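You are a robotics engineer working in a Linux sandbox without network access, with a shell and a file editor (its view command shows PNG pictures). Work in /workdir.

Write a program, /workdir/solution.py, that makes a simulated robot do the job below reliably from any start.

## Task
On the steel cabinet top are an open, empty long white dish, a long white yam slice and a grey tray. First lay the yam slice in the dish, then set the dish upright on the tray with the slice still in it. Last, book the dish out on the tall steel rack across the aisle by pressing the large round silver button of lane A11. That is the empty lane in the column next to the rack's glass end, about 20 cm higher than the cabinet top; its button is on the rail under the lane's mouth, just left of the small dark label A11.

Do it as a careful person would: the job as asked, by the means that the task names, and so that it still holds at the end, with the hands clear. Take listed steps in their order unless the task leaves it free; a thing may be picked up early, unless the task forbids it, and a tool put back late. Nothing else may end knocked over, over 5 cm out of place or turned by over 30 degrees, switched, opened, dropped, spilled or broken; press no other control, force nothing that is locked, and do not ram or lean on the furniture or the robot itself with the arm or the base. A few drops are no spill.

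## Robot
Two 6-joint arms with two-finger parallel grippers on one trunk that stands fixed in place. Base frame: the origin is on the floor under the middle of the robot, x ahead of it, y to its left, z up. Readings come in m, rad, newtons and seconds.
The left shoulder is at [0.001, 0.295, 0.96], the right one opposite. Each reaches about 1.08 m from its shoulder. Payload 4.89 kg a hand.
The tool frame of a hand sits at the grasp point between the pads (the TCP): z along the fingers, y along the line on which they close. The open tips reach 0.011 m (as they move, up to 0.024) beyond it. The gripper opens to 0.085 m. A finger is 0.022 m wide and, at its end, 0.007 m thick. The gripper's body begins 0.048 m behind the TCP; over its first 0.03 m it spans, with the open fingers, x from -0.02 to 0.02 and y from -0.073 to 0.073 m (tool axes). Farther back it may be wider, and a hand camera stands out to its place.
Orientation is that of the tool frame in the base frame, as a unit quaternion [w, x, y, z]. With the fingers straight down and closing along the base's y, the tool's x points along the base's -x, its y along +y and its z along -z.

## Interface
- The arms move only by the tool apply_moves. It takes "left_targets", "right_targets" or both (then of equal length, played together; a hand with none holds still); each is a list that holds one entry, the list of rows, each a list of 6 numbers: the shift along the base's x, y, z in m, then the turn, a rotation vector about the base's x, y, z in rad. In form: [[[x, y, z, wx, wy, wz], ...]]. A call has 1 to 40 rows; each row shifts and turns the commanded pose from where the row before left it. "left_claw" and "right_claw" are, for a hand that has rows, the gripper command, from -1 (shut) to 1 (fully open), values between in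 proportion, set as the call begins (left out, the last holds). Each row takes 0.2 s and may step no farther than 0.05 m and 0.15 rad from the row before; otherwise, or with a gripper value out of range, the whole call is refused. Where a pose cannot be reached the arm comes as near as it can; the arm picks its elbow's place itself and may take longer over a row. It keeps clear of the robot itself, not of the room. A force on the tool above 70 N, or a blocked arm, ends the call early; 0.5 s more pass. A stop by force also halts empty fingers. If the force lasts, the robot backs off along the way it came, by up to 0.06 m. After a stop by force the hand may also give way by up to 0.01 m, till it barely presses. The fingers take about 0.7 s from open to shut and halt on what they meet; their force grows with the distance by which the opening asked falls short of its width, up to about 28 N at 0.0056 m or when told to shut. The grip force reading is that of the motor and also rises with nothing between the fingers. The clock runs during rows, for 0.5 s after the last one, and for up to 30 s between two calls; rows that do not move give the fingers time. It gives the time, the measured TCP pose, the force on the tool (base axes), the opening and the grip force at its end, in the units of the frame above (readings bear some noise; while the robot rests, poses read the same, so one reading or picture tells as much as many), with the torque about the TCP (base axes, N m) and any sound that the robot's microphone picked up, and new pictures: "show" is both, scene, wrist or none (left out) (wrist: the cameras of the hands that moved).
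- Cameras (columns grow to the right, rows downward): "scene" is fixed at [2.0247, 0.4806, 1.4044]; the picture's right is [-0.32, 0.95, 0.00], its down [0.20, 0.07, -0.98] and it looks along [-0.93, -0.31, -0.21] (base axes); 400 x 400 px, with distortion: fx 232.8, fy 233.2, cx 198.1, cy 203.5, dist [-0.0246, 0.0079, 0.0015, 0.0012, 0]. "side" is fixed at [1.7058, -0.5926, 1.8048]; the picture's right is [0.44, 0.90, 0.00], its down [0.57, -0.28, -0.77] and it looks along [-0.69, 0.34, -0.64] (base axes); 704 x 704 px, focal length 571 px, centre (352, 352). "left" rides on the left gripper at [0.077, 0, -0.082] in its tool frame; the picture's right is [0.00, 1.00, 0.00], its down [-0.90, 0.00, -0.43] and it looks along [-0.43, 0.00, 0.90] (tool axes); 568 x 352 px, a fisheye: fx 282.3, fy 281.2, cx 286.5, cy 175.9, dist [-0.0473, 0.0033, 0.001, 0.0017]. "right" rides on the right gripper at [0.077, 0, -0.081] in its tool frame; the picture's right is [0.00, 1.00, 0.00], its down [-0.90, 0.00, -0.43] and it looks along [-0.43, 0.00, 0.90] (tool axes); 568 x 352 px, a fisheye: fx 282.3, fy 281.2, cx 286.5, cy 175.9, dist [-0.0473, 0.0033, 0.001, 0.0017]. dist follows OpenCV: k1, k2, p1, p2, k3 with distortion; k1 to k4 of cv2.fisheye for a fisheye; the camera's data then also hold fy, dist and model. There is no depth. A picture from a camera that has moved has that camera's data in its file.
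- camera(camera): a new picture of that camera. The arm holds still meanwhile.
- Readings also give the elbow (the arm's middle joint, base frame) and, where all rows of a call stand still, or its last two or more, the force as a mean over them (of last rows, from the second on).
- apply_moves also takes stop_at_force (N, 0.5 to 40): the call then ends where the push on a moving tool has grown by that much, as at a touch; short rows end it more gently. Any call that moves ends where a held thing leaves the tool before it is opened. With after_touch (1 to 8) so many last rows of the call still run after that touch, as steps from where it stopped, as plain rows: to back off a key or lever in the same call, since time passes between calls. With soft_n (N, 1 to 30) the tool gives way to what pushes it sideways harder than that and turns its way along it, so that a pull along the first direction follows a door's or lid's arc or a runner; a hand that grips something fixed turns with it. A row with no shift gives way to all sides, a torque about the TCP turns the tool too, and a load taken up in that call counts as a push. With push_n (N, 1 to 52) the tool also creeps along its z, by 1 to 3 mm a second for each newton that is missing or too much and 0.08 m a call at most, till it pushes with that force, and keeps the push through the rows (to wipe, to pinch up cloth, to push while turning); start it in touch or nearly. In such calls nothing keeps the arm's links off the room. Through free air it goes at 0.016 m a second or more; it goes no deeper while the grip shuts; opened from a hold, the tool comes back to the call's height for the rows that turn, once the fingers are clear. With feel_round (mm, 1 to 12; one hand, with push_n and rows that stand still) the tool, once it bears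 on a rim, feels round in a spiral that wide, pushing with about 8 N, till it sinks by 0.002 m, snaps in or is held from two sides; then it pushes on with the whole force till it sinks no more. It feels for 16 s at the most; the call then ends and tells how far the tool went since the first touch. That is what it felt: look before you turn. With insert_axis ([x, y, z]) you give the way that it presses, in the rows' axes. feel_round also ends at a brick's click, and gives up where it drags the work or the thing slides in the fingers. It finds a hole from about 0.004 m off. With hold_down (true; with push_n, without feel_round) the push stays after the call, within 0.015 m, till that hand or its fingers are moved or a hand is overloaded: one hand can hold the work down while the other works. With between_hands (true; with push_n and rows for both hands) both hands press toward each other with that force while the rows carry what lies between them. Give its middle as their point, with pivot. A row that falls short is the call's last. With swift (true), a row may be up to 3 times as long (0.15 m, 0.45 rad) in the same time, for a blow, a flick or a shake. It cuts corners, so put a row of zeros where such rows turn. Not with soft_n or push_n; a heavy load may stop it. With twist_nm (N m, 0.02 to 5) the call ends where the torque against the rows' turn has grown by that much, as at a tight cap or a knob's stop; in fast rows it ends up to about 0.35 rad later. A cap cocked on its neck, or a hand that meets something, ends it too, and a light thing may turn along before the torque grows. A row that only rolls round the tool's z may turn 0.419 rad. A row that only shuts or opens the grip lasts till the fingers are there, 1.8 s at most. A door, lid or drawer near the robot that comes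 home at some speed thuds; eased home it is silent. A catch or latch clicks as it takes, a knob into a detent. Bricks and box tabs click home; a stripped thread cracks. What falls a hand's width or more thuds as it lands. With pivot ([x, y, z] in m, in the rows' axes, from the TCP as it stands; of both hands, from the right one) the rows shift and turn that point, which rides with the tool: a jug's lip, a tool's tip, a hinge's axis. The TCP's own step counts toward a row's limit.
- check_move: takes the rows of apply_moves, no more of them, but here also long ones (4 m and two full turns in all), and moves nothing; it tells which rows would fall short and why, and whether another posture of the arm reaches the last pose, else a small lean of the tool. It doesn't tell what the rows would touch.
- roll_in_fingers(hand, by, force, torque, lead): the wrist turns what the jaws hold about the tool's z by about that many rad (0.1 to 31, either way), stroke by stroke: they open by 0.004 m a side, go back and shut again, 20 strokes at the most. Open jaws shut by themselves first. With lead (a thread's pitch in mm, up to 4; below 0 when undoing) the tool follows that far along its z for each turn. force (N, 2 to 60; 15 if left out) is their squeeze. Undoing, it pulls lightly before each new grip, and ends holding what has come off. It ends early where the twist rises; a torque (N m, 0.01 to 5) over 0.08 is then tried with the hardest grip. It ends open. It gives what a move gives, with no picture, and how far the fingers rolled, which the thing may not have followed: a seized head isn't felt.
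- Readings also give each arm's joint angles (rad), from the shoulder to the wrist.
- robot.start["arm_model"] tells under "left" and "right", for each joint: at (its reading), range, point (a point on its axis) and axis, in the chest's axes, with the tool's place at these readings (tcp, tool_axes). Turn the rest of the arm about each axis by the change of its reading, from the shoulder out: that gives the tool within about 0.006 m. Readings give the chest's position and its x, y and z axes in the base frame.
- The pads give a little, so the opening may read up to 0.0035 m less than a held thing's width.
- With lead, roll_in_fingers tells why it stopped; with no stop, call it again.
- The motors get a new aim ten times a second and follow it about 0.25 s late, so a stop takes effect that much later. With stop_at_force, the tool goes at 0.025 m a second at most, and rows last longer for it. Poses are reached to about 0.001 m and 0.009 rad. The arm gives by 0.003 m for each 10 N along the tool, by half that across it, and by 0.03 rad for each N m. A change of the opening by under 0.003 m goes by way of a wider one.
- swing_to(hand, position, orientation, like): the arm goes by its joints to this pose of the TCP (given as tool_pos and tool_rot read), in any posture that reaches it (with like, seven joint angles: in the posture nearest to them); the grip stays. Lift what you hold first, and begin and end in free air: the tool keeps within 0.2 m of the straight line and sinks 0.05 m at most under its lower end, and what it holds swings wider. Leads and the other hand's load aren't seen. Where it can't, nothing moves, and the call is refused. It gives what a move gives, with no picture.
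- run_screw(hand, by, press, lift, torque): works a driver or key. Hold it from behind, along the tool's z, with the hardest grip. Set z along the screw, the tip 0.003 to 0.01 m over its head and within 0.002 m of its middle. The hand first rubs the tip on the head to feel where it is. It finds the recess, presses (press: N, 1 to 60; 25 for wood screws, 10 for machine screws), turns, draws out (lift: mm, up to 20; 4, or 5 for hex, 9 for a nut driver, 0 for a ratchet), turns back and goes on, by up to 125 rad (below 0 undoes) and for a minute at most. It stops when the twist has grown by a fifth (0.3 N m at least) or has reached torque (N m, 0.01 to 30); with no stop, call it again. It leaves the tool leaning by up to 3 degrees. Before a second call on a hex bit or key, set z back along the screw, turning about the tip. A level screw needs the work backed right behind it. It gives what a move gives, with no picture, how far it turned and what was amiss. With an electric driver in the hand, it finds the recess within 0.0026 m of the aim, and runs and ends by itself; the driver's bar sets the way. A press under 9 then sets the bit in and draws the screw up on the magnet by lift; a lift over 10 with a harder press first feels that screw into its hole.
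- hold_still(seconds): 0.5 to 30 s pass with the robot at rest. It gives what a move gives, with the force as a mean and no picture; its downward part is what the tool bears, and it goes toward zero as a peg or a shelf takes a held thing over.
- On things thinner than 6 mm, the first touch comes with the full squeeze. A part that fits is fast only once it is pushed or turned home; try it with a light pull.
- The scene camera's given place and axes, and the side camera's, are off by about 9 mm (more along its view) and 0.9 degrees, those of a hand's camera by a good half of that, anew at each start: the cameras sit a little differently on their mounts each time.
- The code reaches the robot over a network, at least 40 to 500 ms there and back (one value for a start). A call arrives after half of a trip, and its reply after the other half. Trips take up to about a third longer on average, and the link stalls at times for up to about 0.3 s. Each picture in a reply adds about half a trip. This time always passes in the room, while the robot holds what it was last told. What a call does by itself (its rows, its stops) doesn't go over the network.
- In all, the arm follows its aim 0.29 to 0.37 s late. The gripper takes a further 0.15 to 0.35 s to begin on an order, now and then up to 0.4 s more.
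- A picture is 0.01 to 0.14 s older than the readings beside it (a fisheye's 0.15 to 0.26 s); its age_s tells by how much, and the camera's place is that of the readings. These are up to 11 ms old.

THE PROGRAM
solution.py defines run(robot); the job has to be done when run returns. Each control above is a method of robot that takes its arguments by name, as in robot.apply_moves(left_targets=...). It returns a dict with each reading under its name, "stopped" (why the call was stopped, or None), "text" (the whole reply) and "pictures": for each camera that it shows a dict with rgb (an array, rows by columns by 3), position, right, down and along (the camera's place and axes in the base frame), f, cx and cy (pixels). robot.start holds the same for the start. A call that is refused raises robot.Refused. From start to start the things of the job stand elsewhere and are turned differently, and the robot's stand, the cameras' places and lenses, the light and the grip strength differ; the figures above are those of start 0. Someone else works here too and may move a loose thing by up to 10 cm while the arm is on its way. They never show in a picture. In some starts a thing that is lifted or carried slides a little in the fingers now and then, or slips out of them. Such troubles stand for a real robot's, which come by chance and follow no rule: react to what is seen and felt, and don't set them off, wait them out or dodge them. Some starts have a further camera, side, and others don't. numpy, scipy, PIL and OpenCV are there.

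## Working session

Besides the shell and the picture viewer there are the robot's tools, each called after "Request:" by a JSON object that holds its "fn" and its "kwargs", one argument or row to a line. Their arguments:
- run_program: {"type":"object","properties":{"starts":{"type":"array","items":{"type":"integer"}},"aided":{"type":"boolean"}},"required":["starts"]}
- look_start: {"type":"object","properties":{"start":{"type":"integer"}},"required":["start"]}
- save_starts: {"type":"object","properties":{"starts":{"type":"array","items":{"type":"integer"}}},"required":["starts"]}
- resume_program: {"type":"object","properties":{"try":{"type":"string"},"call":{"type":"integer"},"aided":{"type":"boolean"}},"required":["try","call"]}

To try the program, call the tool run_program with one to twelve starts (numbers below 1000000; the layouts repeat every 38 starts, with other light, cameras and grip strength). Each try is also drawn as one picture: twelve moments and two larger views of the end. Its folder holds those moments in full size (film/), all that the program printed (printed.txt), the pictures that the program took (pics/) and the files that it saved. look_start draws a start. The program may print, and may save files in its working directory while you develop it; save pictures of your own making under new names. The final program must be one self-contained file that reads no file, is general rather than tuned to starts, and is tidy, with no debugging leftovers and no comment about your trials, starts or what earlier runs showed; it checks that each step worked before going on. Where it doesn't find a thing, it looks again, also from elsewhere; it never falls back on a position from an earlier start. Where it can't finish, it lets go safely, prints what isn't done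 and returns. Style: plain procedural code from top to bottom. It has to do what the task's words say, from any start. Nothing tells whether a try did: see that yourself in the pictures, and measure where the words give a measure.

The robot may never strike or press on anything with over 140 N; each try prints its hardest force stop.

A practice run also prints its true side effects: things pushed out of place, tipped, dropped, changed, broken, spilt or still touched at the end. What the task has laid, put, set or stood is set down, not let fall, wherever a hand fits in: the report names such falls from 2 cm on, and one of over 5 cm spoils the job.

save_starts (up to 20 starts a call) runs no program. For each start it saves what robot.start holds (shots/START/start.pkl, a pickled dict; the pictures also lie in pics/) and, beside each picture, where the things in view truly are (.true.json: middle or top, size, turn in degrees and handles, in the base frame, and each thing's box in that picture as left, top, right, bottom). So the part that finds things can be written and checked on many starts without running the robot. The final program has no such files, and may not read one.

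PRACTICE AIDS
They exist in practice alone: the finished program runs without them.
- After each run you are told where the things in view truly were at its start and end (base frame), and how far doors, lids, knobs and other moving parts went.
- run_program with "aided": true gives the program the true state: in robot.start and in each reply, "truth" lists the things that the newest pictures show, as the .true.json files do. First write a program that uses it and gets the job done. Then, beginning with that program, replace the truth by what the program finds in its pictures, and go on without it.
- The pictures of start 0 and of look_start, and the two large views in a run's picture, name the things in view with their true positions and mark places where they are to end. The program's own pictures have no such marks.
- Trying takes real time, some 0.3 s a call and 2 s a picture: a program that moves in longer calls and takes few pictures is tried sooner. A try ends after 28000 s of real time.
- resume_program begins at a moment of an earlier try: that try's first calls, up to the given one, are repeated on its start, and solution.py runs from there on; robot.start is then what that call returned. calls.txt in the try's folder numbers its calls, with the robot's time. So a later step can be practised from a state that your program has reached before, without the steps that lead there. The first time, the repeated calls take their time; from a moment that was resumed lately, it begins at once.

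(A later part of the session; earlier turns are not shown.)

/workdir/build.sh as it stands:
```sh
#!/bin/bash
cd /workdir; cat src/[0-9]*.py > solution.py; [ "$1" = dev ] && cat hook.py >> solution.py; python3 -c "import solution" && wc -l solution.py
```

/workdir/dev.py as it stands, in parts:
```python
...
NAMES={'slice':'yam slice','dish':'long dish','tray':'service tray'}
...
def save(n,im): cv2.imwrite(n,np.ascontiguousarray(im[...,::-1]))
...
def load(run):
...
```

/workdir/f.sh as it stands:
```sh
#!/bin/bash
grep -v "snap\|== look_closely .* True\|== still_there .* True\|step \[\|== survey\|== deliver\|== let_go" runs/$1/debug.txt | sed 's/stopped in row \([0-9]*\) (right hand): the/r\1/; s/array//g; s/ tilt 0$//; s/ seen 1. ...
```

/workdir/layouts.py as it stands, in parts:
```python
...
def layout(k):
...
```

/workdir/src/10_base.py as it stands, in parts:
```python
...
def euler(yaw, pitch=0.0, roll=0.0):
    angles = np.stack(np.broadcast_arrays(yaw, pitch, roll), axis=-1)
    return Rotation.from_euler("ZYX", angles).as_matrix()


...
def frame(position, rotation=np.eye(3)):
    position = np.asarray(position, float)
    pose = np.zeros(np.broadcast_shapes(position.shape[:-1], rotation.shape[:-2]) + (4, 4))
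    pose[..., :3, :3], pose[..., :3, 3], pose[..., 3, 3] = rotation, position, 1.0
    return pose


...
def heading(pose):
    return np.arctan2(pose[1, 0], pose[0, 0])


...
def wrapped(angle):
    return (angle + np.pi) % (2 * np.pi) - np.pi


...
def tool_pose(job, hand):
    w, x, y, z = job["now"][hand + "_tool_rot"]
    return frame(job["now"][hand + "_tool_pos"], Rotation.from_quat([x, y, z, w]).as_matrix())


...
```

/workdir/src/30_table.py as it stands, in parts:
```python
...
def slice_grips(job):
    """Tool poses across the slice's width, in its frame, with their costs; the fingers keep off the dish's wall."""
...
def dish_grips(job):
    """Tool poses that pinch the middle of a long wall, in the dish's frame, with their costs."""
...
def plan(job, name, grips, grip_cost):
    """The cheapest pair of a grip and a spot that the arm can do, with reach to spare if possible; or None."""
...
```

```bash
cd /workdir && python3 - <<'E'
import pickle,glob,numpy as np
for d in sorted(glob.glob('runs/01[23]_*')):
    L=pickle.load(open(d+'/log.pkl','rb'))
    out=[]
    for e in L:
        r=e['r']
        if e['cam']=='right' and 0.0005<r['right_opening']<0.012:
            out.append('%s:%.1f/%.0f'%(e['tag'].split('/')[0][:3],r['right_opening']*1000,r['right_grasp_force']))
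    print(d[5:],' '.join(out))
E
grep -h "held thing left" runs/00[5-9]*/debug.txt runs/01[2-3]*/debug.txt | wc -l; sed -n '60,72p' runs/013_start226/calls.txt | cut -c1-260
```

```text
012_start115 unm:4.8/39 che:4.8/39 che:4.8/39
012_start119 unm:4.9/19 unm:4.9/18 che:5.1/18 che:5.1/18
012_start121 unm:4.9/22 che:4.9/22 che:5.3/22
013_start226 unm:5.2/21 unm:4.7/21 che:5.1/21 unm:4.8/21 che:5.2/21 che:5.2/22
013_start228 unm:4.8/41 unm:5.1/41 che:5.1/40 che:5.1/41
013_start230 unm:5.2/21 che:5.2/21 che:5.2/22
013_start231 unm:4.6/42 che:4.6/42 che:4.6/42
013_start232 unm:4.7/37 che:5.5/37 che:5.5/37
013_start234 unm:4.5/27 che:4.5/27 che:5.1/28
013_start236 unm:5.4/36 che:5.4/36 che:5.4/36
013_start245 unm:5.1/28 che:5.1/28 che:5.1/28
013_start252 unm:5.4/24 che:5.4/24 che:4.6/24
013_start253 unm:5.2/36 che:5.2/36 che:4.9/35
013_start255 unm:4.8/25 che:4.8/25 che:4.8/26
013_start257 unm:5.4/20 che:5.4/20 che:5.4/20
8
60 126.3 s apply_moves
61 127.8 s apply_moves
62 130.1 s apply_moves
63 131.1 s apply_moves
64 133.4 s apply_moves
65 133.8 s check_move
66 138.5 s apply_moves
67 139.9 s apply_moves
68 142.0 s check_move
69 145.0 s apply_moves
70 146.5 s apply_moves
71 148.1 s check_move
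72 152.6 s apply_moves
```

```bash
cd /workdir && cat layouts.py; cat dev.py; cat t.py | head -60; ls shots | wc -l
```

```text
import json
def layout(k):
    T={}
    for f in sorted(glob.glob(f'/workdir/shots/{k}/pics/*.true.json')):
        d=json.load(open(f)); d=d if isinstance(d,list) else d.get('things',d)
        for n in NAMES:
            p=truth_pose({'truth':d},n)
            if p is not None: T[n]=p
    return T
import numpy as np; np.set_printoptions(precision=2,suppress=True,linewidth=200)
import pickle,glob,time,sys,os
for _f in sorted(glob.glob('/workdir/src/[0-9]*.py')): exec(compile(open(_f).read(),_f,'exec'))
def job_log(*a): pass
def make_view(picture, reading, hand):
    camera = frame(picture["position"], np.array([picture["right"], picture["down"], picture["along"]]).T)
    return {"picture": picture, "camera": camera, "tool": tool_pose({"now": reading}, hand), "opening": reading[hand + "_opening"], "blockers": [], "image": cv2.GaussianBlur(picture["rgb"].astype(np.float32), (0, 0), 0.7)}
NAMES={'slice':'yam slice','dish':'long dish','tray':'service tray'}
def truth_pose(l,name):
    for t in l['truth']:
        if t['name']==NAMES[name] and t['centre'][2]<1.06 and 'yaw' in t:
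            return frame([t['centre'][0],t['centre'][1],t['centre'][2]-t['size'][2]/2],euler(np.radians(t['yaw'])))
def logs(pat='runs/006*'):
    for f in sorted(glob.glob(pat+'/log.pkl')): yield f.split('/')[1],pickle.load(open(f,'rb'))
def draw(view,pts,k=2,im=None,col=(255,0,0),mask=None,cam=None):
    if im is None: im=cv2.resize(view['picture']['rgb'],None,fx=k,fy=k,interpolation=cv2.INTER_CUBIC)
    for i,u in enumerate(project(view,pts,cam)):
        if abs(u).max()<5000: cv2.circle(im,(int((u[0]+.5)*k),int((u[1]+.5)*k)),1,col if mask is None or mask[i] else (0,0,255),-1)
    return im
def save(n,im): cv2.imwrite(n,np.ascontiguousarray(im[...,::-1]))
def calibrated(name,L,h):
    fn=f'/workdir/v/cal_{name}_{h}.pkl'
    if not os.path.exists(fn):
        pickle.dump(mount_error([make_view(l['pic'],l['r'],h) for l in L if l['cam']==h and l['tag'] in ('start','survey','rack far')])[0],open(fn,'wb'))
    c=pickle.load(open(fn,'rb')); out=[]
    for l in L:
        if l['cam']==h:
            v=make_view(l['pic'],l['r'],h); v['camera']=nudged(v['camera'],c); v['tag']=l['tag']; v['truth']=l['truth']; v['r']=l['r']; out.append(v)
    return out
def err(p,t,name):
    d=(np.linalg.inv(t)@p); a=wrapped(heading(d))
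    if name!='slice': a=wrapped(2*a)/2
    return np.r_[d[:3,3]*1000,np.degrees(a)]
def true_button(V):
    t=[t for u in V for t in u['truth'] if 'a eleven' in t['name']][-1]
    n=unit(np.array(t['axis'])); return frame(t['handles'][0],np.c_[np.cross(n,UP),-UP,n])
def load(run):
    V=[]
    for l in pickle.load(open(glob.glob(f'/workdir/runs/*{run}/log.pkl')[-1] if '/' not in run else run+'/log.pkl','rb')):
        v=make_view(l['pic'],l['r'],l['cam']); v['raw']=v['camera']; v.update(tag=l['tag'].split('/')[0],tags=l['tag'],truth=l['truth'],r=l['r'],cam=l['cam'],mount=l['mount']); V.append(v)
    for h in ('left','right'):
        H=[v for v in V if v['cam']==h]
        for v in H: v['camera']=v['raw']@H[-1]['mount']
    return V
exec(open('dev.py').read()); exec(open('layouts.py').read())
G={}; exec(open('src/40_rack.py').read().replace("    if score < 0.2","    G['s']=score\n    if score < 0.2"))
for f in sorted(glob.glob('runs/008*')):
    V=load(f); F=[v for v in V if v['tag']=='find_lane']; B=true_button(V); c=rack_corner(F); d=np.linalg.inv(B)@c
    v=[v for v in V if v['tag']=='face'][0]; l,m=find_label(v,c@frame([0.1,0,0]),(0.15,0.05))
    print(f[5:],(d[:3,3]*1000).round(),np.degrees(d[0,2]).round(1),round(G['s'],2),(np.linalg.inv(B)@l)[:3,3]*1000,m)
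for k in range(38):
    job=layout(k); job['held']=None
    p=plan(job,'slice',*slice_grips(job)); job['slice']=job['dish']@p[1]; q=plan(job,'dish',*dish_grips(job))
    print(k,np.degrees(np.arccos(-q[0][2,2])).round(),(q[1][:2,3]*1000).round(),end='; ')
38
```

```bash
cd /workdir && cat > t.py <<'E'
exec(open('dev.py').read()); exec(open('layouts.py').read())
Ls=[layout(k) for k in range(38)]
S=SHOULDER['right']
for n in NAMES:
    P=np.array([l[n][:2,3] for l in Ls]); d=np.linalg.norm(P-S[:2],axis=1)
    print(n,'dist',np.sort(d).round(2))
rng=np.random.default_rng(0); bad=[]; N=1500
for i in range(N):
    l=Ls[rng.integers(38)]; job={'held':None}
    for n in NAMES: job[n]=frame(l[n][:3,3]+np.r_[rng.uniform(-.02,.02,2),0],euler(rng.uniform(0,6.29)))
    a=rng.uniform(0,6.29); job['slice'][:2,3]+=rng.uniform(0,.1)*np.array([np.cos(a),np.sin(a)])
    p=plan(job,'slice',*slice_grips(job))
    def info(n):
        v=job[n][:2,3]-S[:2]; return '%s d=%.3f rel=%.0f'%(n,np.linalg.norm(v),np.degrees(wrapped(2*(heading(job[n])-np.arctan2(v[1],v[0])))/2))
    if p is None: bad.append('S '+info('slice')+' '+info('dish')); continue
    job['slice']=job['dish']@p[1]; q=plan(job,'dish',*dish_grips(job))
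    if q is None: bad.append('D '+info('dish')+' '+info('tray'))
print(len(bad),N); print('\n'.join(sorted(bad)[:60]))
E
time python3 t.py
```

```text
slice dist [0.49 0.62 0.62 0.62 0.62 0.63 0.64 0.64 0.66 0.67 0.69 0.7  0.7  0.72 0.74 0.75 0.75 0.75 0.76 0.76 0.77 0.78 0.78 0.78 0.78 0.79 0.8  0.8  0.8  0.81 0.82 0.83 0.85 0.85 0.86 0.87 0.89 0.92]
dish dist [0.37 0.56 0.59 0.59 0.6  0.6  0.61 0.61 0.61 0.61 0.62 0.62 0.63 0.63 0.63 0.64 0.64 0.64 0.65 0.65 0.65 0.65 0.65 0.66 0.67 0.67 0.67 0.67 0.67 0.68 0.69 0.69 0.69 0.72 0.72 0.73 0.73 0.87]
tray dist [0.65 0.83 0.86 0.89 0.91 0.92 0.92 0.92 0.93 0.93 0.94 0.94 0.95 0.95 0.96 0.96 0.96 0.97 0.97 0.98 0.98 0.99 0.99 0.99 0.99 0.99 0.99 1.   1.   1.   1.01 1.01 1.01 1.03 1.03 1.03 1.04 1.05]
6 1500
D dish d=0.708 rel=-13 tray d=1.065 rel=16
S slice d=0.970 rel=-82 dish d=0.642 rel=69
S slice d=0.970 rel=-82 dish d=0.698 rel=-54
S slice d=0.975 rel=83 dish d=0.631 rel=-15
S slice d=0.997 rel=-84 dish d=0.655 rel=-17
S slice d=1.007 rel=73 dish d=0.669 rel=-85
real	1m45.569s
user	1m28.813s
sys	0m16.637s
```

```bash
cd /workdir && (python3 -m pyflakes solution.py 2>&1 | head); ./build.sh dev && cat fault.py >> solution.py && echo "MODE='drop'" >> solution.py
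```

```text
python3.13: No module named pyflakes
1103 solution.py
```

Request:
{"fn": "run_program", "kwargs": {
  "starts": [123,125,127,128,130],
  "aided": true
}}

```text
start 123: the program ran to its end; ended at 200 s after 112 calls; force stops 0; side effects: none; picture: runs/014_start123/film.png
truly, at the start (base frame, m): yam slice middle [0.65, -0.601, 0.952], turned 60.0 degrees; long dish middle [0.716, -0.274, 0.958], turned 57.0 degrees; service tray middle [1.038, -0.601, 0.95], turned 98.0 degrees; lane a eleven button middle [0.555, 0.884, 1.149], slid to -0.0 (shut 0.0, open 0.004)
truly, at the end (base frame, m): yam slice middle [0.966, -0.571, 0.96], turned 91.0 degrees; long dish middle [0.964, -0.572, 0.962], turned 92.0 degrees; service tray middle [1.038, -0.601, 0.95], turned 98.0 degrees; lane a eleven button middle [0.555, 0.884, 1.149], slid to -0.0 (shut 0.0, open 0.004)
truly, parts that move: lane a eleven button slides from 0 (shut) to 4 (open) mm: -0 at the start, -0 to -0 on the way, -0 at the end
Done: the slice is in the dish, the dish is on the tray and lane A11 is booked out.
surve pick_:s DROP deliv:s pick_:s deliv:s pick_:d DROP deliv:d | t=200 cpu=33 pics=26

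start 125: the program ran to its end; ended at 532 s after 262 calls; force stops 0; side effects: tray was pushed out of place; picture: runs/014_start125/film.png
truly, at the start (base frame, m): yam slice middle [0.874, -0.848, 0.952], turned -70.0 degrees; long dish middle [0.71, -0.383, 0.958], turned -85.0 degrees; service tray middle [0.986, -0.345, 0.95], turned -92.0 degrees; lane a eleven button middle [0.605, 0.834, 1.149], slid to -0.0 (shut 0.0, open 0.004)
truly, at the end (base frame, m): yam slice middle [0.924, -0.386, 0.96], turned -121.0 degrees; long dish middle [0.917, -0.38, 0.962], turned -123.0 degrees; service tray middle [0.917, -0.382, 0.95], turned -123.0 degrees; lane a eleven button middle [0.605, 0.834, 1.149], slid to -0.0 (shut 0.0, open 0.004)
truly, parts that move: lane a eleven button slides from 0 (shut) to 4 (open) mm: -0 at the start, -0 to -0 on the way, -0 at the end; top tool drawer unit drawer slides from 0 (shut) to 480 (open) mm: 0 at the start, 0 to 0 on the way, 0 at the end; second tool drawer unit drawer slides from 0 (shut) to 480 (open) mm: 0 at the start, 0 to 0 on the way, 0 at the end
Done: the slice is in the dish, the dish is on the tray and lane A11 is booked out.
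surve pick_:s! pick_:s DROP deliv:s pick_:s deliv:s pick_:d DROP deliv:d pick_:d find_:d still:t! find_:d still:t! find_:d still:t! find_:d! let_g deliv:d pick_:d deliv:d | t=532 cpu=69 pics=67

start 127: the program ran to its end; ended at 426 s after 221 calls; force stops 0; side effects: none; picture: runs/014_start127/film.png
truly, at the start (base frame, m): yam slice middle [0.83, -0.735, 0.952], turned -24.0 degrees; long dish middle [0.723, -0.324, 0.958], turned 139.0 degrees; service tray middle [1.038, -0.355, 0.95], turned -90.0 degrees; lane a eleven button middle [0.605, 0.784, 1.149], slid to -0.0 (shut 0.0, open 0.004)
truly, at the end (base frame, m): yam slice middle [1.048, -0.364, 0.96], turned -91.0 degrees; long dish middle [1.039, -0.36, 0.962], turned 89.0 degrees; service tray middle [1.038, -0.355, 0.95], turned -90.0 degrees; lane a eleven button middle [0.605, 0.784, 1.149], slid to -0.0 (shut 0.0, open 0.004)
truly, parts that move: lane a eleven button slides from 0 (shut) to 4 (open) mm: -0 at the start, -0 to -0 on the way, -0 at the end; top tool drawer unit drawer slides from 0 (shut) to 480 (open) mm: 0 at the start, 0 to 0 on the way, 0 at the end
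Done: the slice is in the dish, the dish is on the tray and lane A11 is booked out.
surve pick_:s deliv:s pick_:s DROP deliv:s pick_:s deliv:s pick_:d DROP deliv:d look_:d! surve pick_:d! pick_:d deliv:d | t=425 cpu=69 pics=55

start 128: the program ran to its end; ended at 233 s after 137 calls; force stops 0; side effects: none; picture: runs/014_start128/film.png
truly, at the start (base frame, m): yam slice middle [0.7, -0.975, 0.952], turned -147.0 degrees; long dish middle [0.747, -0.462, 0.958], turned -79.0 degrees; service tray middle [1.045, -0.48, 0.95], turned 103.0 degrees
truly, at the end (base frame, m): yam slice middle [1.012, -0.486, 0.96], turned -78.0 degrees; long dish middle [1.014, -0.488, 0.962], turned -77.0 degrees; service tray middle [1.044, -0.48, 0.95], turned 103.0 degrees
truly, parts that move: top tool drawer unit drawer slides from 0 (shut) to 480 (open) mm: 0 at the start, 0 to 0 on the way, 0 at the end; second tool drawer unit drawer slides from 0 (shut) to 480 (open) mm: 0 at the start, 0 to 0 on the way, 0 at the end
Done: the slice is in the dish, the dish is on the tray and lane A11 is booked out.
surve pick_:s DROP deliv:s pick_:s deliv:s pick_:d DROP deliv:d pick_:d deliv:d | t=233 cpu=43 pics=33

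start 130: the program ran to its end; ended at 263 s after 140 calls; force stops 0; side effects: none; picture: runs/014_start130/film.png
truly, at the start (base frame, m): yam slice middle [0.681, -0.843, 0.952], turned -158.0 degrees; long dish middle [0.682, -0.291, 0.958], turned -158.0 degrees; service tray middle [1.065, -0.392, 0.95], turned 104.0 degrees
truly, at the end (base frame, m): yam slice middle [1.024, -0.387, 0.96], turned -76.0 degrees; long dish middle [1.018, -0.401, 0.962], turned -74.0 degrees; service tray middle [1.065, -0.392, 0.95], turned 104.0 degrees
truly, parts that move: top tool drawer unit drawer slides from 0 (shut) to 480 (open) mm: 0 at the start, 0 to 0 on the way, 0 at the end; second tool drawer unit drawer slides from 0 (shut) to 480 (open) mm: 0 at the start, 0 to 0 on the way, 0 at the end; lane a eleven button slides from 0 (shut) to 4 (open) mm: -0 at the start, -0 to -0 on the way, -0 at the end
Done: the slice is in the dish, the dish is on the tray and lane A11 is booked out.
surve pick_:s DROP deliv:s pick_:d DROP deliv:d look_:d! surve pick_:d deliv:d | t=263 cpu=52 pics=36
```

```bash
cd /workdir && grep -n "FAULT drop dish" runs/014_start125/debug.txt; sed -n '/FAULT drop dish/,$p' runs/014_start125/debug.txt | grep -v "== look_closely .* True" | sed 's/stopped in row \([0-9]*\) (right hand): the/r\1/; s/array//g; s/ seen 1.0//; s/  */ /g' | cut -c1-170 | head -60
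```

```text
103:238 FAULT drop dish 0.109 (0.876 -0.361 0.979 y91 t0)
238 FAULT drop dish 0.109 (0.876 -0.361 0.979 y91 t0)
244 == deliver dish None
255 snap 27 look_at [ 0.835 -0.364 1.167] open 0.085
255 search dish 1 (0.884 -0.363 0.944 y88 t0) sup 0.446 err[2 0 -9 y-0.2] tilt 14
260 snap 28 look_at [ 0.843 -0.476 1.168] open 0.085
260 search dish 2 (0.884 -0.362 0.944 y88 t0) sup 0.476 err[1 0 -9 y-0.2] tilt 14
266 snap 29 look_at [ 0.825 -0.255 1.168] open 0.085
266 search dish 3 (0.884 -0.361 0.944 y88 t0) sup 0.47 err[0 -0 -9 y-0.2] tilt 14
266 search_tilted dish 3 (0.879 -0.361 0.953 y88 t14) sup 0.992 err[0 -0 -0 y-0.1] tilt 14
266 search slice 1 (0.886 -0.376 0.962 y-96 t0) sup 0.602 err[14 -7 8 y-5.8] tilt 14
266 == slice_in_dish True
275 snap 30 look_at [ 0.861 -0.358 1.219] open 0.085
275 search tray 1 (0.988 -0.346 0.939 y88 t0) sup 0.949 err[1 2 -1 y-0.2] tilt 0
275 == dish_on_tray False
275 plan dish ('grip', ([0. , 0.047, 0.039]), ([-0. , -0.31 , -0.951]), 'spot', '(0.000 0.000 0.004 y0 t0)')
282 snap 31 unmoved [ 0.84 -0.359 1.064] open 0.015
282 track dish (0.880 -0.362 0.955 y88 t15) sup 0.973 seen 0.44 moved [-0.539 0.054 1.448] err[1 0 1 y-0.2] tilt 14
282 == still_there dish True
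282 track slice (0.891 -0.361 0.955 y-90 t12) sup 1.0 seen 0.699 moved [-1.343 1.441 1.05 ] err[-1 0 1 y-0.1] tilt 14
282 == still_there slice True
292 snap 32 unmoved [ 0.844 -0.359 1.005] open 0.005
292 track dish (0.880 -0.362 0.957 y88 t16) sup 1.0 seen 0.274 moved [0.003 0.469 2.031] err[1 -1 3 y-0.3] tilt 14
292 == still_there dish True
292 track slice (0.893 -0.361 0.955 y-90 t12) sup 1.0 seen 0.602 moved [ 0.12 1.516 -0.18 ] err[-1 1 1 y0.3] tilt 14
292 == still_there slice True
295 == pick_up dish True
296 snap 33 check_hold [ 0.843 -0.358 1.037] open 0.006
296 in hand dish (0.879 -0.362 0.977 y88 t18) sup 0.338 slid [ -0.822 -3.063 -11.231 26.629 22.338 -8.472] err[1 8 14 y-0.5] tilt 32
296 plan dish ('grip', ([0.002, 0.048, 0.037]), ([-0.003, -0.323, -0.946]), 'spot', '(0.000 0.000 0.004 y0 t0)')
302 snap 34 check_hold [ 0.941 -0.344 1.015] open 0.006
302 in hand dish (0.990 -0.354 0.976 y88 t1) sup 0.533 slid [-6.546 -1.511 -2.397 4.128 -6.661 3.041] err[8 1 23 y0.1] tilt 14
302 track tray (0.986 -0.346 0.939 y87 t0) sup 0.706 seen 0.123 moved [0.007 1.624 0.001] err[1 0 -1 y-1.5] tilt 0
302 == still_there tray True
307 STOP right r11 force on the tool changed by as mu heard None [ 0.94 -0.343 0.996] [-0.7 -0.1 -1.5] 0.004
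307 lower dish asked 0.046 went 0.02
313 snap 35 check_hold [ 0.934 -0.462 1.016] open 0.005
313 in hand dish (0.983 -0.465 0.977 y88 t1) sup 0.577 slid [ 0.276 -0.979 -2.676 -9.696 -19.226 3.117] err[1 -1 22 y0.2] tilt 11
319 snap 36 check_hold [ 0.871 -0.342 1.014] open 0.005
319 in hand dish (0.920 -0.355 0.946 y87 t2) sup 0.369 slid [ -9.06 -1.234 -31.035 32.305 29.477 -14.084] err[9 1 -6 y-0.2] tilt 12
324 snap 37 check_hold [ 0.943 -0.224 1.014] open 0.005
324 in hand dish (0.990 -0.239 0.987 y91 t7) sup 0.502 slid [ -11.726 0.449 9.251 5.09 -130.209 43.769] err[15 -3 31 y2.5] tilt 7
330 snap 38 check_hold [ 1.008 -0.347 1.014] open 0.005
330 in hand dish (1.055 -0.350 0.986 y87 t2) sup 0.521 slid [ 0.593 1.42 9.189 -24.499 28.729 -7.869] err[1 -4 34 y-0.6] tilt 11
330 search tray 4 (0.991 -0.401 0.940 y86 t0) sup 0.707 seen 0.565 err[109 2 -0 y11.1] tilt 0
330 == find_destination dish True
330 plan dish ('grip', ([0.002, 0.048, 0.037]), ([-0.003, -0.323, -0.946]), 'spot', '(0.000 0.000 0.004 y0 t0)')
335 snap 39 check_hold [ 0.944 -0.396 1.018] open 0.005
335 in hand dish (0.994 -0.388 0.968 y90 t13) sup 0.524 slid [ 13.049 -1.387 -12.399 35.296 -218.043 61.683] err[-7 2 15 y3.6] tilt 15
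335 track tray (0.987 -0.401 0.940 y85 t0) sup 0.294 seen 0.123 moved [0.004 3.769 0.002] err[71 19 -0 y16.3] tilt 0
335 == still_there tray False
341 snap 40 check_hold [ 0.935 -0.517 1.018] open 0.005
341 in hand dish (0.987 -0.507 0.967 y90 t12) sup 0.523 slid [ 15.615 -2.299 -14.261 34.832 -211.944 68.585] err[-11 3 14 y4.0] tilt 15
346 snap 41 check_hold [ 0.875 -0.39 1.017] open 0.005
346 in hand dish (0.924 -0.385 0.980 y86 t0) sup 0.282 slid [10.007 -0.893 -0.753 -3.826 10.196 2.902] err[-9 1 27 y0.0] tilt 13
352 snap 42 check_hold [ 0.952 -0.276 1.017] open 0.005
352 in hand dish (1.000 -0.281 0.987 y89 t9) sup 0.454 slid [ -0.171 -0.643 7.035 -8.984 -160.091 50.911] err[4 0 34 y3.2] tilt 13
358 snap 43 check_hold [ 1.014 -0.401 1.018] open 0.005
358 in hand dish (1.063 -0.406 0.988 y86 t0) sup 0.496 slid [-0.084 -0.475 7.27 2.479 -0.634 -6.437] err[2 1 35 y-0.2] tilt 14
358 search tray 4 (0.987 -0.446 0.940 y69 t0) sup 0.643 seen 0.551 err[87 -1 -0 y6.4] tilt 0
358 == find_destination dish True
```

View /workdir/runs/014_start125/film.png

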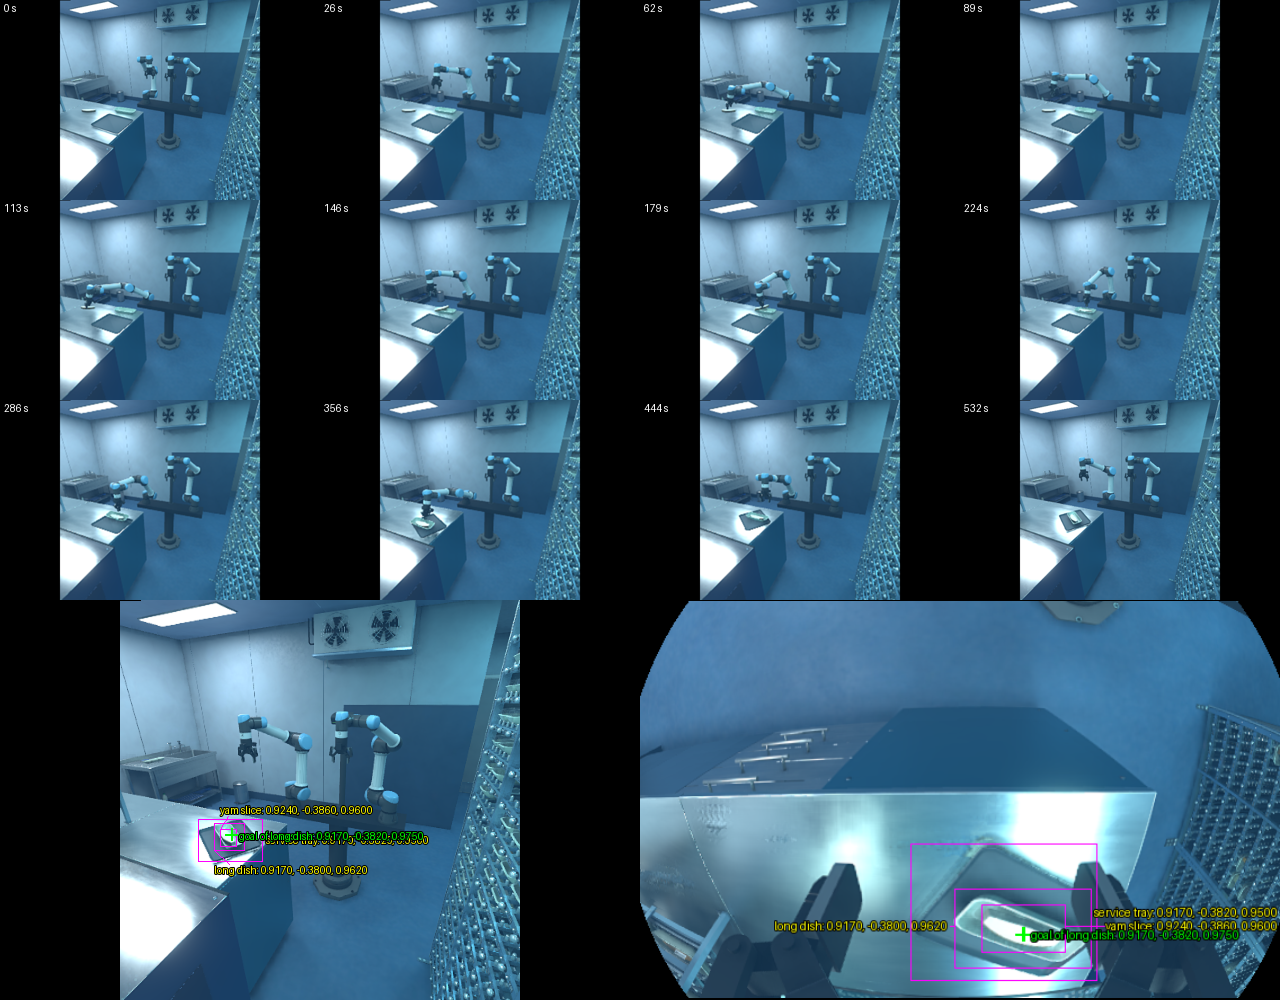

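```bash
cd /workdir && cat > t.py <<'E'
exec(open('dev.py').read())
V=load('runs/014_start125')
ims=[cv2.resize(V[i]['picture']['rgb'],None,fx=1.3,fy=1.3) for i in (31,32,33,34)]
save('v/a.png',np.vstack([np.hstack(ims[:2]),np.hstack(ims[2:])]))
for i in (31,32,33,34,35):
    r=V[i]['r']; print(i,r['right_tool_pos'],r['right_opening'],r['right_grasp_force'],r['right_contact_force'],r['right_moment'],[ (t['name'],t['centre'],t.get('tilt')) for t in V[i]['truth'] if t['name'] in NAMES.values()])
E
python3 t.py
```

```text
31 [0.8404, -0.359, 1.064] 0.0148 0.1 [0.0, -0.9, -0.5] [-0.01, 0.02, -0.02] [('yam slice', [0.893, -0.362, 0.966], 14), ('long dish', [0.884, -0.361, 0.971], 14), ('service tray', [0.986, -0.345, 0.95], 0)]
32 [0.8436, -0.3586, 1.0052] 0.0047 28.7 [0.8, 0.9, -0.5] [-0.01, -0.02, 0.04] [('yam slice', [0.894, -0.362, 0.966], 14), ('long dish', [0.886, -0.361, 0.971], 14), ('service tray', [0.986, -0.345, 0.95], 0)]
33 [0.8431, -0.3578, 1.0374] 0.0057 29.7 [0.9, 0.2, -4.2] [0.01, 0.12, -0.01] [('yam slice', [0.883, -0.361, 0.974], 32), ('long dish', [0.876, -0.36, 0.98], 32), ('service tray', [0.986, -0.345, 0.95], 0)]
34 [0.9405, -0.3441, 1.0153] 0.0057 29.3 [-1.0, -0.5, -4.1] [0.08, 0.16, -0.01] [('yam slice', [0.997, -0.347, 0.966], 14), ('long dish', [0.989, -0.346, 0.971], 14), ('service tray', [0.986, -0.345, 0.95], 0)]
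35 [0.9344, -0.4616, 1.0163] 0.0053 28.8 [0.4, 0.4, -2.5] [-0.05, 0.14, 0.09] [('yam slice', [0.992, -0.465, 0.969], 11), ('long dish', [0.984, -0.464, 0.973], 11), ('service tray', [0.989, -0.404, 0.95], 0)]
```

View /workdir/v/a.png

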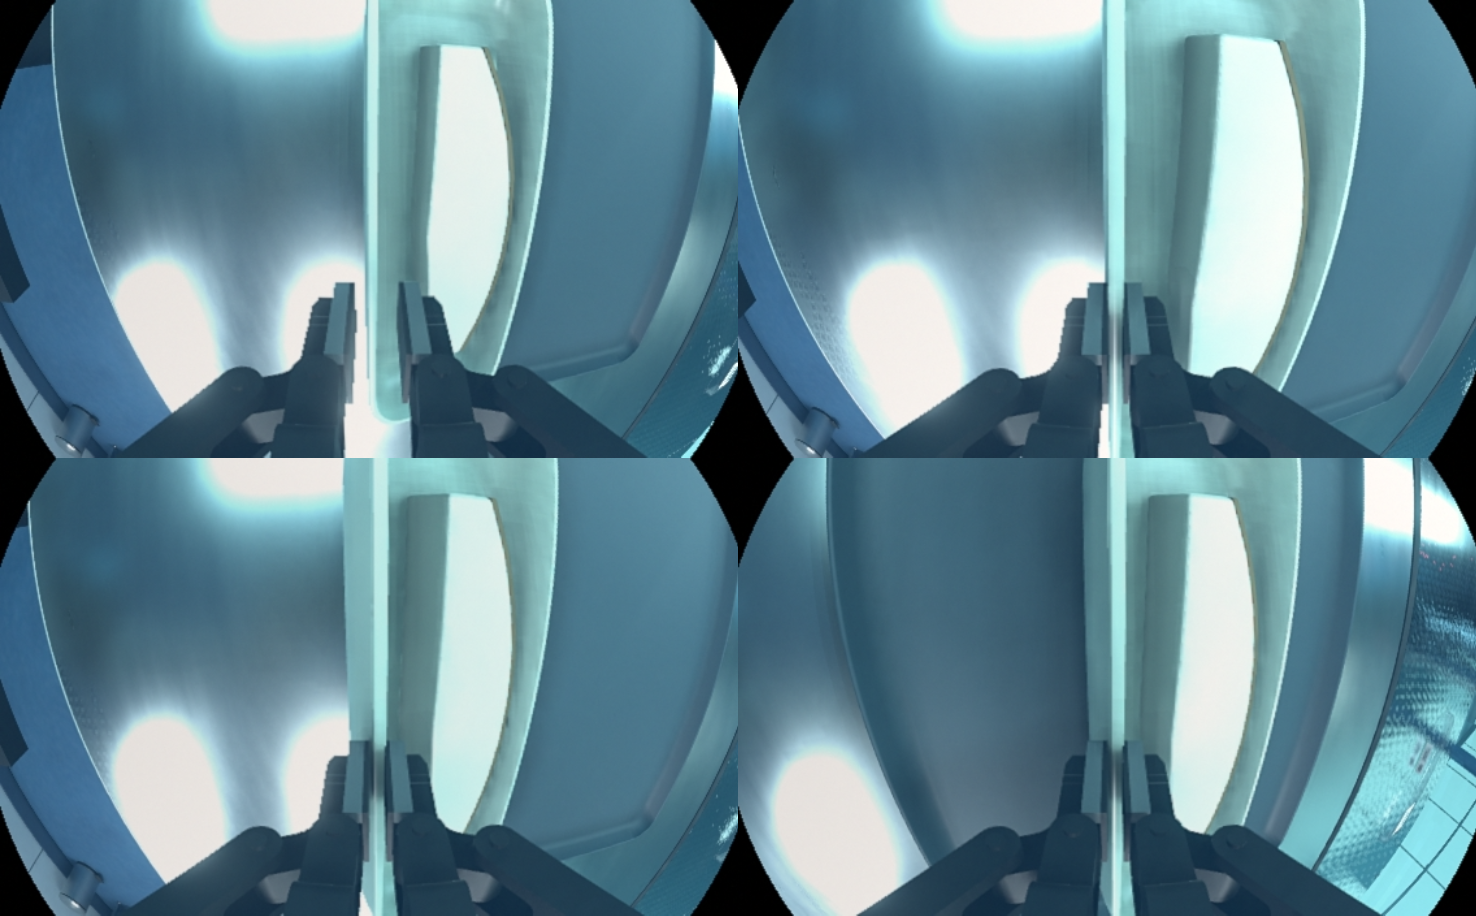

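```bash
cd /workdir && cat > t.py <<'E'
exec(open('dev.py').read())
for f in sorted(glob.glob('runs/00[6-9]*/log.pkl')+glob.glob('runs/01[0124]*/log.pkl')):
    L=pickle.load(open(f,'rb')); prev=None
    for i,l in enumerate(L):
        if l.get('cam')!='right': continue
        r=l['r']; o=r['right_opening']; name='dish' if 0.002<o<0.01 else 'slice' if 0.036<o<0.056 else None
        if name is None or r['right_grasp_force']<8: prev=None; continue
        t=[t for t in l['truth'] if t['name']==NAMES[name] and t['centre'][2]<1.1]
        if not t: continue
        T=tool_pose({'now':r},'right'); c=(np.array(t[0]['centre'])-T[:3,3])@T[:3,:3]*1000
        if prev is not None and (np.abs(c-prev[0]).max()>3.5): print(f.split('/')[1],i,name,'d(tool xyz)',(c-prev[0]).round(),'tilt',prev[1],t[0].get('tilt'),'F',r['right_grasp_force'],'z',prev[2],r['right_tool_pos'][2],'tooldown',T[2,:3].round(2))
        prev=(c,t[0].get('tilt'),r['right_tool_pos'][2])
E
python3 t.py; grep -l "held thing left" runs/*/debug.txt | while read f; do echo $f; grep -B2 "held thing left" $f | cut -c1-130 | grep -v "track\|snap"; done 2>/dev/null | head -70
```

```text
006_start53 19 dish d(tool xyz) [-0.  0.  6.] tilt 0 1 F 19.2 z 1.0192 1.0187 tooldown [-0.   -0.31 -0.95]
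006_start73 21 slice d(tool xyz) [-1. -1.  6.] tilt 0 1 F 33.5 z 1.0145 1.0116 tooldown [-0.01 -0.   -1.  ]
007_start77 12 slice d(tool xyz) [-1. -0.  5.] tilt 0 0 F 32.6 z 1.0127 1.0206 tooldown [ 0.  0. -1.]
008_start112 14 dish d(tool xyz) [0. 1. 5.] tilt 0 0 F 36.4 z 1.018 1.02 tooldown [ 0.01 -0.31 -0.95]
008_start84 16 slice d(tool xyz) [-3.  0.  9.] tilt 0 0 F 21.2 z 1.0137 1.0141 tooldown [ 0.18  0.   -0.98]
008_start84 21 dish d(tool xyz) [3. 1. 6.] tilt 0 2 F 20.6 z 1.0213 1.0217 tooldown [-0.38 -0.31 -0.87]
009_start79 18 slice d(tool xyz) [-1.  0.  7.] tilt 0 0 F 27.3 z 1.0144 1.0134 tooldown [ 0. -0. -1.]
010_start88 36 dish d(tool xyz) [-1.  1.  6.] tilt 12 1 F 23.7 z 1.0185 1.0176 tooldown [-0.   -0.31 -0.95]
011_start83 10 slice d(tool xyz) [-0. -1.  5.] tilt 0 0 F 39.0 z 1.0149 1.0159 tooldown [ 0.01 -0.   -1.  ]
011_start83 13 slice d(tool xyz) [1. 0. 7.] tilt 3 3 F 39.1 z 1.0172 1.021 tooldown [ 0.01 -0.   -1.  ]
014_start125 33 dish d(tool xyz) [ -0. -10.  23.] tilt 14 32 F 29.7 z 1.0052 1.0374 tooldown [-0.    0.05 -1.  ]
014_start127 9 slice d(tool xyz) [-0.  1. 15.] tilt 0 3 F 35.5 z 0.966 1.0122 tooldown [ 0.    0.01 -1.  ]
runs/007_start74/debug.txt
132 == still_there slice True
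137   STOP right stopped in row 11 (right hand): the force on the tool changed by as mu heard None [ 0.275 -0.659  0.98 ] [-1.5 -0
142   STOP right stopped in row 5 (right hand): the held thing left the tool; the comma heard None [ 0.274 -0.661  1.021] [ 0.3 -0
runs/007_start77/debug.txt
53 == still_there slice True
66   STOP right stopped in row 5 (right hand): the held thing left the tool; the comma heard None [ 0.728 -0.756  1.013] [ 0.6  0.
runs/008_start101/debug.txt
70 in hand slice (0.708 -0.862 0.983 y-86 t1) sup 0.902 slid [-0.496  1.438 -3.064 -8.075  7.44   5.176] err[-1 -0 -2 y0.3] tilt 0
70 plan slice 0.001 ('grip', array([-0.001,  0.002,  0.025]), array([-0.004, -0.007, -1.   ]), 'spot', '(0.000 0.000 0.004 y180 t0
73   STOP right stopped in row 9 (right hand): the held thing left the tool; the comma heard None [ 0.72  -0.759  1.011] [-0.3 -0.
runs/008_start84/debug.txt
91 in hand slice (0.770 -0.858 0.985 y-73 t1) sup 0.909 slid [ 0.264 -1.084 -1.57   6.938  9.456  0.059] err[1 -0 -1 y0.2] tilt 0
91 plan slice 0.001 ('grip', array([-0.003, -0.   ,  0.028]), array([ 0.17 ,  0.004, -0.985]), 'spot', '(0.000 0.000 0.004 y180 t0
94   STOP right stopped in row 12 (right hand): the held thing left the tool; the comm heard None [ 0.808 -0.693  1.014] [ 1.   0.
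runs/012_start119/debug.txt
119 == still_there slice True
121 == pick_up dish False
122   STOP right stopped in row 1 (right hand): the held thing left the tool; the comma heard None [ 0.677 -0.335  1.019] [ 0.2  0
runs/013_start226/debug.txt
128 == still_there slice True
130 == pick_up dish False
131   STOP right stopped in row 1 (right hand): the held thing left the tool; the comma heard None [ 0.342 -0.724  1.018] [-1.1 -0
--
168 in hand dish (0.302 -0.685 0.978 y45 t1) sup 0.999 slid [  0.02   -0.289  -0.286 -14.31   -1.213  -2.022] 
168 plan dish ('grip', array([-0.  , -0.05,  0.04]), array([ 0.006,  0.305, -0.952]), 'spot', '(0.000 0.000 0.004 y0 t0)')
172   STOP right stopped in row 9 (right hand): the held thing left the tool; the comma heard None [ 0.407 -0.81   1.022] [ 0.3 -0
runs/013_start228/debug.txt
109 == still_there slice True
111 == pick_up dish False
112   STOP right stopped in row 1 (right hand): the held thing left the tool; the comma heard None [ 0.73  -0.302  1.019] [-0.2  0
runs/014_start125/debug.txt
70 == still_there slice True
73   STOP right stopped in row 5 (right hand): the held thing left the tool; the comma heard None [ 0.871 -0.841  1.016] [-0.2  0.
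runs/014_start127/debug.txt
71 in hand slice (0.832 -0.734 0.969 y-25 t1) sup 0.927 slid [  0.78    0.532 -16.942  -5.698  10.117 -11.099] err[1 0 -2 y0.5] ti
71 plan slice ('grip', array([-0.   , -0.   ,  0.043]), array([-0.005,  0.007, -1.   ]), 'spot', '(0.000 0.000 0.004 y180 t0)')
77   STOP right stopped in row 9 (right hand): the held thing left the tool; the comma heard None [ 0.802 -0.63   1.027] [ 0.4 -1.
--
335 == still_there slice True
337 == pick_up dish False
338   STOP right stopped in row 1 (right hand): the held thing left the tool; the comma heard None [ 0.961 -0.28   1.03 ] [ 0.3  0
```

```bash
cd /workdir && for n in dish slice; do echo $n; grep -h "in hand $n" runs/00[89]*/debug.txt runs/01[0-4]*/debug.txt | sed 's/.*sup \([0-9.]*\).*/\1/' | sort -n | awk '{printf "%.2f ", $1} END {print "n="NR}' | cut -c1-420; done; grep "in hand" runs/00[89]*/debug.txt runs/01[0-4]*/debug.txt | awk '{for(i=1;i<=NF;i++) if($i=="sup" && $(i+1)<0.75) print}' | grep -v 014_start125 | sed 's/  */ /g' | cut -c6-190
```

```text
dish
0.28 0.34 0.37 0.37 0.39 0.39 0.41 0.45 0.45 0.47 0.47 0.49 0.49 0.50 0.50 0.52 0.52 0.52 0.53 0.56 0.58 0.85 0.86 0.87 0.88 0.89 0.89 0.90 0.90 0.91 0.91 0.91 0.91 0.92 0.93 0.93 0.94 0.95 0.95 0.95 0.95 0.95 0.95 0.95 0.95 0.95 0.96 0.96 0.96 0.96 0.96 0.96 0.96 0.96 0.96 0.97 0.97 0.97 0.97 0.97 0.97 0.98 0.98 0.98 0.98 0.98 0.98 0.98 0.98 0.98 0.98 0.98 0.98 0.98 0.98 0.98 0.98 0.98 0.98 0.98 0.98 0.99 0.99 0.99 
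slice
0.81 0.81 0.81 0.82 0.84 0.85 0.86 0.87 0.87 0.87 0.88 0.88 0.88 0.90 0.90 0.90 0.90 0.90 0.90 0.91 0.91 0.91 0.91 0.91 0.91 0.91 0.91 0.92 0.92 0.92 0.92 0.92 0.93 0.93 0.93 0.93 0.93 0.94 0.94 0.94 0.94 0.94 0.94 0.94 0.94 0.95 0.95 0.95 0.95 0.95 0.96 0.96 0.96 0.96 0.96 0.96 0.96 0.96 0.96 0.97 0.97 0.97 0.97 0.97 0.97 0.97 0.97 0.97 0.97 0.98 0.98 0.98 0.98 0.98 0.98 0.98 0.98 0.98 0.98 0.98 0.98 0.98 0.98 0.98 
```

```bash
cd /workdir && sed -n '/FAULT drop dish/,$p' runs/014_start127/debug.txt | grep -v "snap\|== look_closely .* True\|== still_there .* True" | sed 's/stopped in row \([0-9]*\) (right hand): the/r\1/; s/array//g; s/ seen 1.0//; s/  */ /g' | cut -c1-150 | head -48; echo;  sed -n '/FAULT drop dish/,$p' runs/014_start130/debug.txt | grep -v "snap\|== look_closely .* True\|== still_there .* True" | sed 's/stopped in row \([0-9]*\) (right hand): the/r\1/; s/array//g; s/ seen 1.0//; s/  */ /g' | cut -c1-150 | head -16
```

```text
219 FAULT drop dish 0.133 (0.904 -0.343 0.979 y110 t0)
225 == deliver dish None
235 search dish 1 (0.945 -0.312 0.944 y142 t0) sup 0.655 err[3 -5 -12 y-3.5] tilt 6
240 search dish 2 (0.944 -0.312 0.944 y142 t0) sup 0.455 err[1 7 -11 y-8.3] tilt 6
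245 search dish 3 (0.945 -0.313 0.943 y143 t0) sup 0.365 err[1 22 -12 y-13.5] tilt 6
245 search_tilted dish 3 (0.939 -0.320 0.957 y145 t7) sup 0.524 err[1 30 2 y-10.8] tilt 6
245 == look_closely dish False
274 mount 1.0 [-0.001 0.109 -0.33 0.693 0.745 0.058]
274 search dish 5 (0.994 -0.231 0.940 y172 t0) sup 0.455 err[-25 -4 -14 y-3.0] tilt 5
274 == survey None
284 search dish 1 (0.964 -0.229 0.944 y172 t0) sup 0.787 seen 0.756 err[6 -4 -10 y-2.9] tilt 5
288 search dish 2 (0.965 -0.228 0.944 y172 t0) sup 0.592 err[5 -5 -10 y-3.3] tilt 5
294 search dish 3 (0.964 -0.234 0.944 y175 t0) sup 0.584 seen 0.994 err[5 1 -10 y-0.3] tilt 5
294 search_tilted dish 3 (0.965 -0.234 0.954 y175 t6) sup 0.943 err[2 1 -0 y-0.3] tilt 5
302 search slice 1 (0.982 -0.218 0.944 y-8 t0) sup 0.849 err[8 7 -14 y-3.0] tilt 5
306 search slice 2 (0.974 -0.225 0.958 y-8 t0) sup 0.823 err[1 -1 -0 y-3.2] tilt 5
312 search slice 3 (0.975 -0.225 0.958 y-8 t0) sup 0.67 err[2 -1 -0 y-2.9] tilt 5
312 search_tilted slice 3 (0.970 -0.225 0.957 y-5 t6) sup 1.0 err[-2 -1 -1 y0.3] tilt 5
312 == slice_in_dish True
320 search tray 1 (1.035 -0.356 0.940 y90 t0) sup 0.812 err[1 -3 -0 y0.1] tilt 0
320 == dish_on_tray False
320 plan dish ('grip', ([0.004, 0.047, 0.038]), ([-0.276, -0.298, -0.914]), 'spot', '(0.000 0.032 0.004 y0 t0)')
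325 track dish (0.964 -0.234 0.955 y175 t6) sup 0.866 seen 0.488 moved [ 1.429 -0.071 1.242] err[3 1 1 y-0.1] tilt 5
325 track slice (0.970 -0.225 0.959 y-4 t6) sup 1.0 seen 0.699 moved [0.026 0.213 1.995] err[-2 -1 1 y0.9] tilt 5
335 track dish (0.964 -0.233 0.957 y175 t6) sup 0.976 seen 0.244 moved [ 0.006 -0.797 1.23 ] err[3 1 3 y-0.4] tilt 5
335 track slice (0.970 -0.222 0.959 y-4 t6) sup 0.895 seen 0.613 moved [ 0.104 2.784 -0.681] err[-2 -0 1 y0.9] tilt 5
337 == pick_up dish False
338 STOP right r1 held thing left the tool; the comma heard None [ 0.961 -0.28 1.03 ] [ 0.3 0.4 -0.1] 0.0
344 search dish 1 (0.964 -0.226 0.944 y172 t0) sup 0.651 seen 0.905 err[6 -0 -10 y-0.5] tilt 5
349 search dish 2 (0.966 -0.221 0.944 y170 t0) sup 0.607 err[5 -5 -10 y-3.2] tilt 5
355 search dish 3 (0.964 -0.227 0.944 y173 t0) sup 0.561 err[6 0 -10 y-0.3] tilt 5
355 search_tilted dish 3 (0.966 -0.228 0.954 y173 t6) sup 0.947 err[2 1 -0 y-0.0] tilt 5
355 search slice 1 (0.978 -0.218 0.958 y-5 t0) sup 0.731 err[4 -0 0 y1.5] tilt 5
364 search slice 2 (0.975 -0.219 0.957 y-10 t0) sup 0.645 err[1 -0 -1 y-3.9] tilt 5
369 search slice 3 (0.975 -0.219 0.957 y-5 t0) sup 0.606 err[1 -1 -1 y1.3] tilt 5
369 search_tilted slice 3 (0.971 -0.219 0.957 y-7 t6) sup 1.0 err[-2 -1 -1 y-0.5] tilt 5
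369 == slice_in_dish True
377 search tray 1 (1.035 -0.356 0.940 y90 t0) sup 0.833 err[1 -3 -0 y0.0] tilt 0
377 == dish_on_tray False
377 plan dish ('grip', ([0.004, 0.047, 0.038]), ([-0.276, -0.298, -0.914]), 'spot', '(0.000 0.032 0.004 y0 t0)')
382 track dish (0.964 -0.227 0.955 y173 t6) sup 0.926 seen 0.482 moved [ 2.03 -0.638 1.268] err[4 0 1 y0.1] tilt 5
382 track slice (0.971 -0.218 0.959 y-6 t6) sup 1.0 seen 0.699 moved [-0.164 0.187 2.211] err[-2 -1 1 y0.3] tilt 5
392 track dish (0.965 -0.229 0.960 y174 t7) sup 0.854 seen 0.244 moved [-0.042 2.482 4.947] err[3 3 6 y0.9] tilt 5
392 track slice (0.971 -0.215 0.958 y-6 t6) sup 0.912 seen 0.613 moved [-0.186 3.737 -1.129] err[-3 1 0 y0.3] tilt 5
394 == pick_up dish True
395 in hand dish (0.965 -0.230 0.995 y174 t8) sup 0.883 slid [-0.15 0.275 -0.067 6.875 -1.39 4.167] err[3 4 6 y1.2] tilt 5
395 plan dish ('grip', ([0.005, 0.046, 0.031]), ([-0.289, -0.352, -0.89 ]), 'spot', '(0.000 0.000 0.004 y0 t0)')
402 in hand dish (1.037 -0.358 0.978 y89 t1) sup 0.969 slid [ -0.778 -2.05 -1.969 -17.858 6.57 -15.994] err[3 2 4 y0.0] tilt 4

131 FAULT drop dish 0.14 (0.925 -0.370 0.980 y78 t0)
136 == deliver dish None
145 search dish 1 (0.964 -0.389 0.944 y54 t0) sup 0.696 err[5 7 -12 y2.3] tilt 6
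150 search dish 2 (0.964 -0.389 0.944 y54 t0) sup 0.47 err[3 -3 -12 y8.0] tilt 6
154 search dish 3 (0.964 -0.389 0.944 y54 t0) sup 0.403 err[4 -13 -11 y12.3] tilt 6
154 search_tilted dish 3 (0.959 -0.383 0.956 y52 t7) sup 0.573 err[2 -21 0 y9.8] tilt 6
154 == look_closely dish False
181 mount 1.0 [-0.655 0.363 -0.178 1.532 5.624 -2.391]
181 search dish 5 (1.029 -0.419 0.940 y25 t0) sup 0.486 err[-30 -11 -14 y2.7] tilt 5
181 == survey None
190 search dish 1 (1.004 -0.453 0.944 y20 t0) sup 0.803 seen 0.786 err[5 2 -10 y0.4] tilt 5
194 search dish 2 (1.004 -0.453 0.945 y20 t0) sup 0.583 seen 0.97 err[5 1 -9 y0.5] tilt 5
199 search dish 3 (1.007 -0.457 0.944 y23 t0) sup 0.589 err[3 6 -10 y2.9] tilt 5
199 search_tilted dish 3 (1.005 -0.450 0.954 y19 t5) sup 0.938 err[1 -0 0 y-0.5] tilt 5
199 search slice 1 (1.030 -0.463 0.944 y-158 t0) sup 0.946 err[-4 9 -13 y4.4] tilt 5
208 search slice 2 (1.024 -0.454 0.957 y-158 t0) sup 0.575 err[-2 -1 0 y4.1] tilt 5
```

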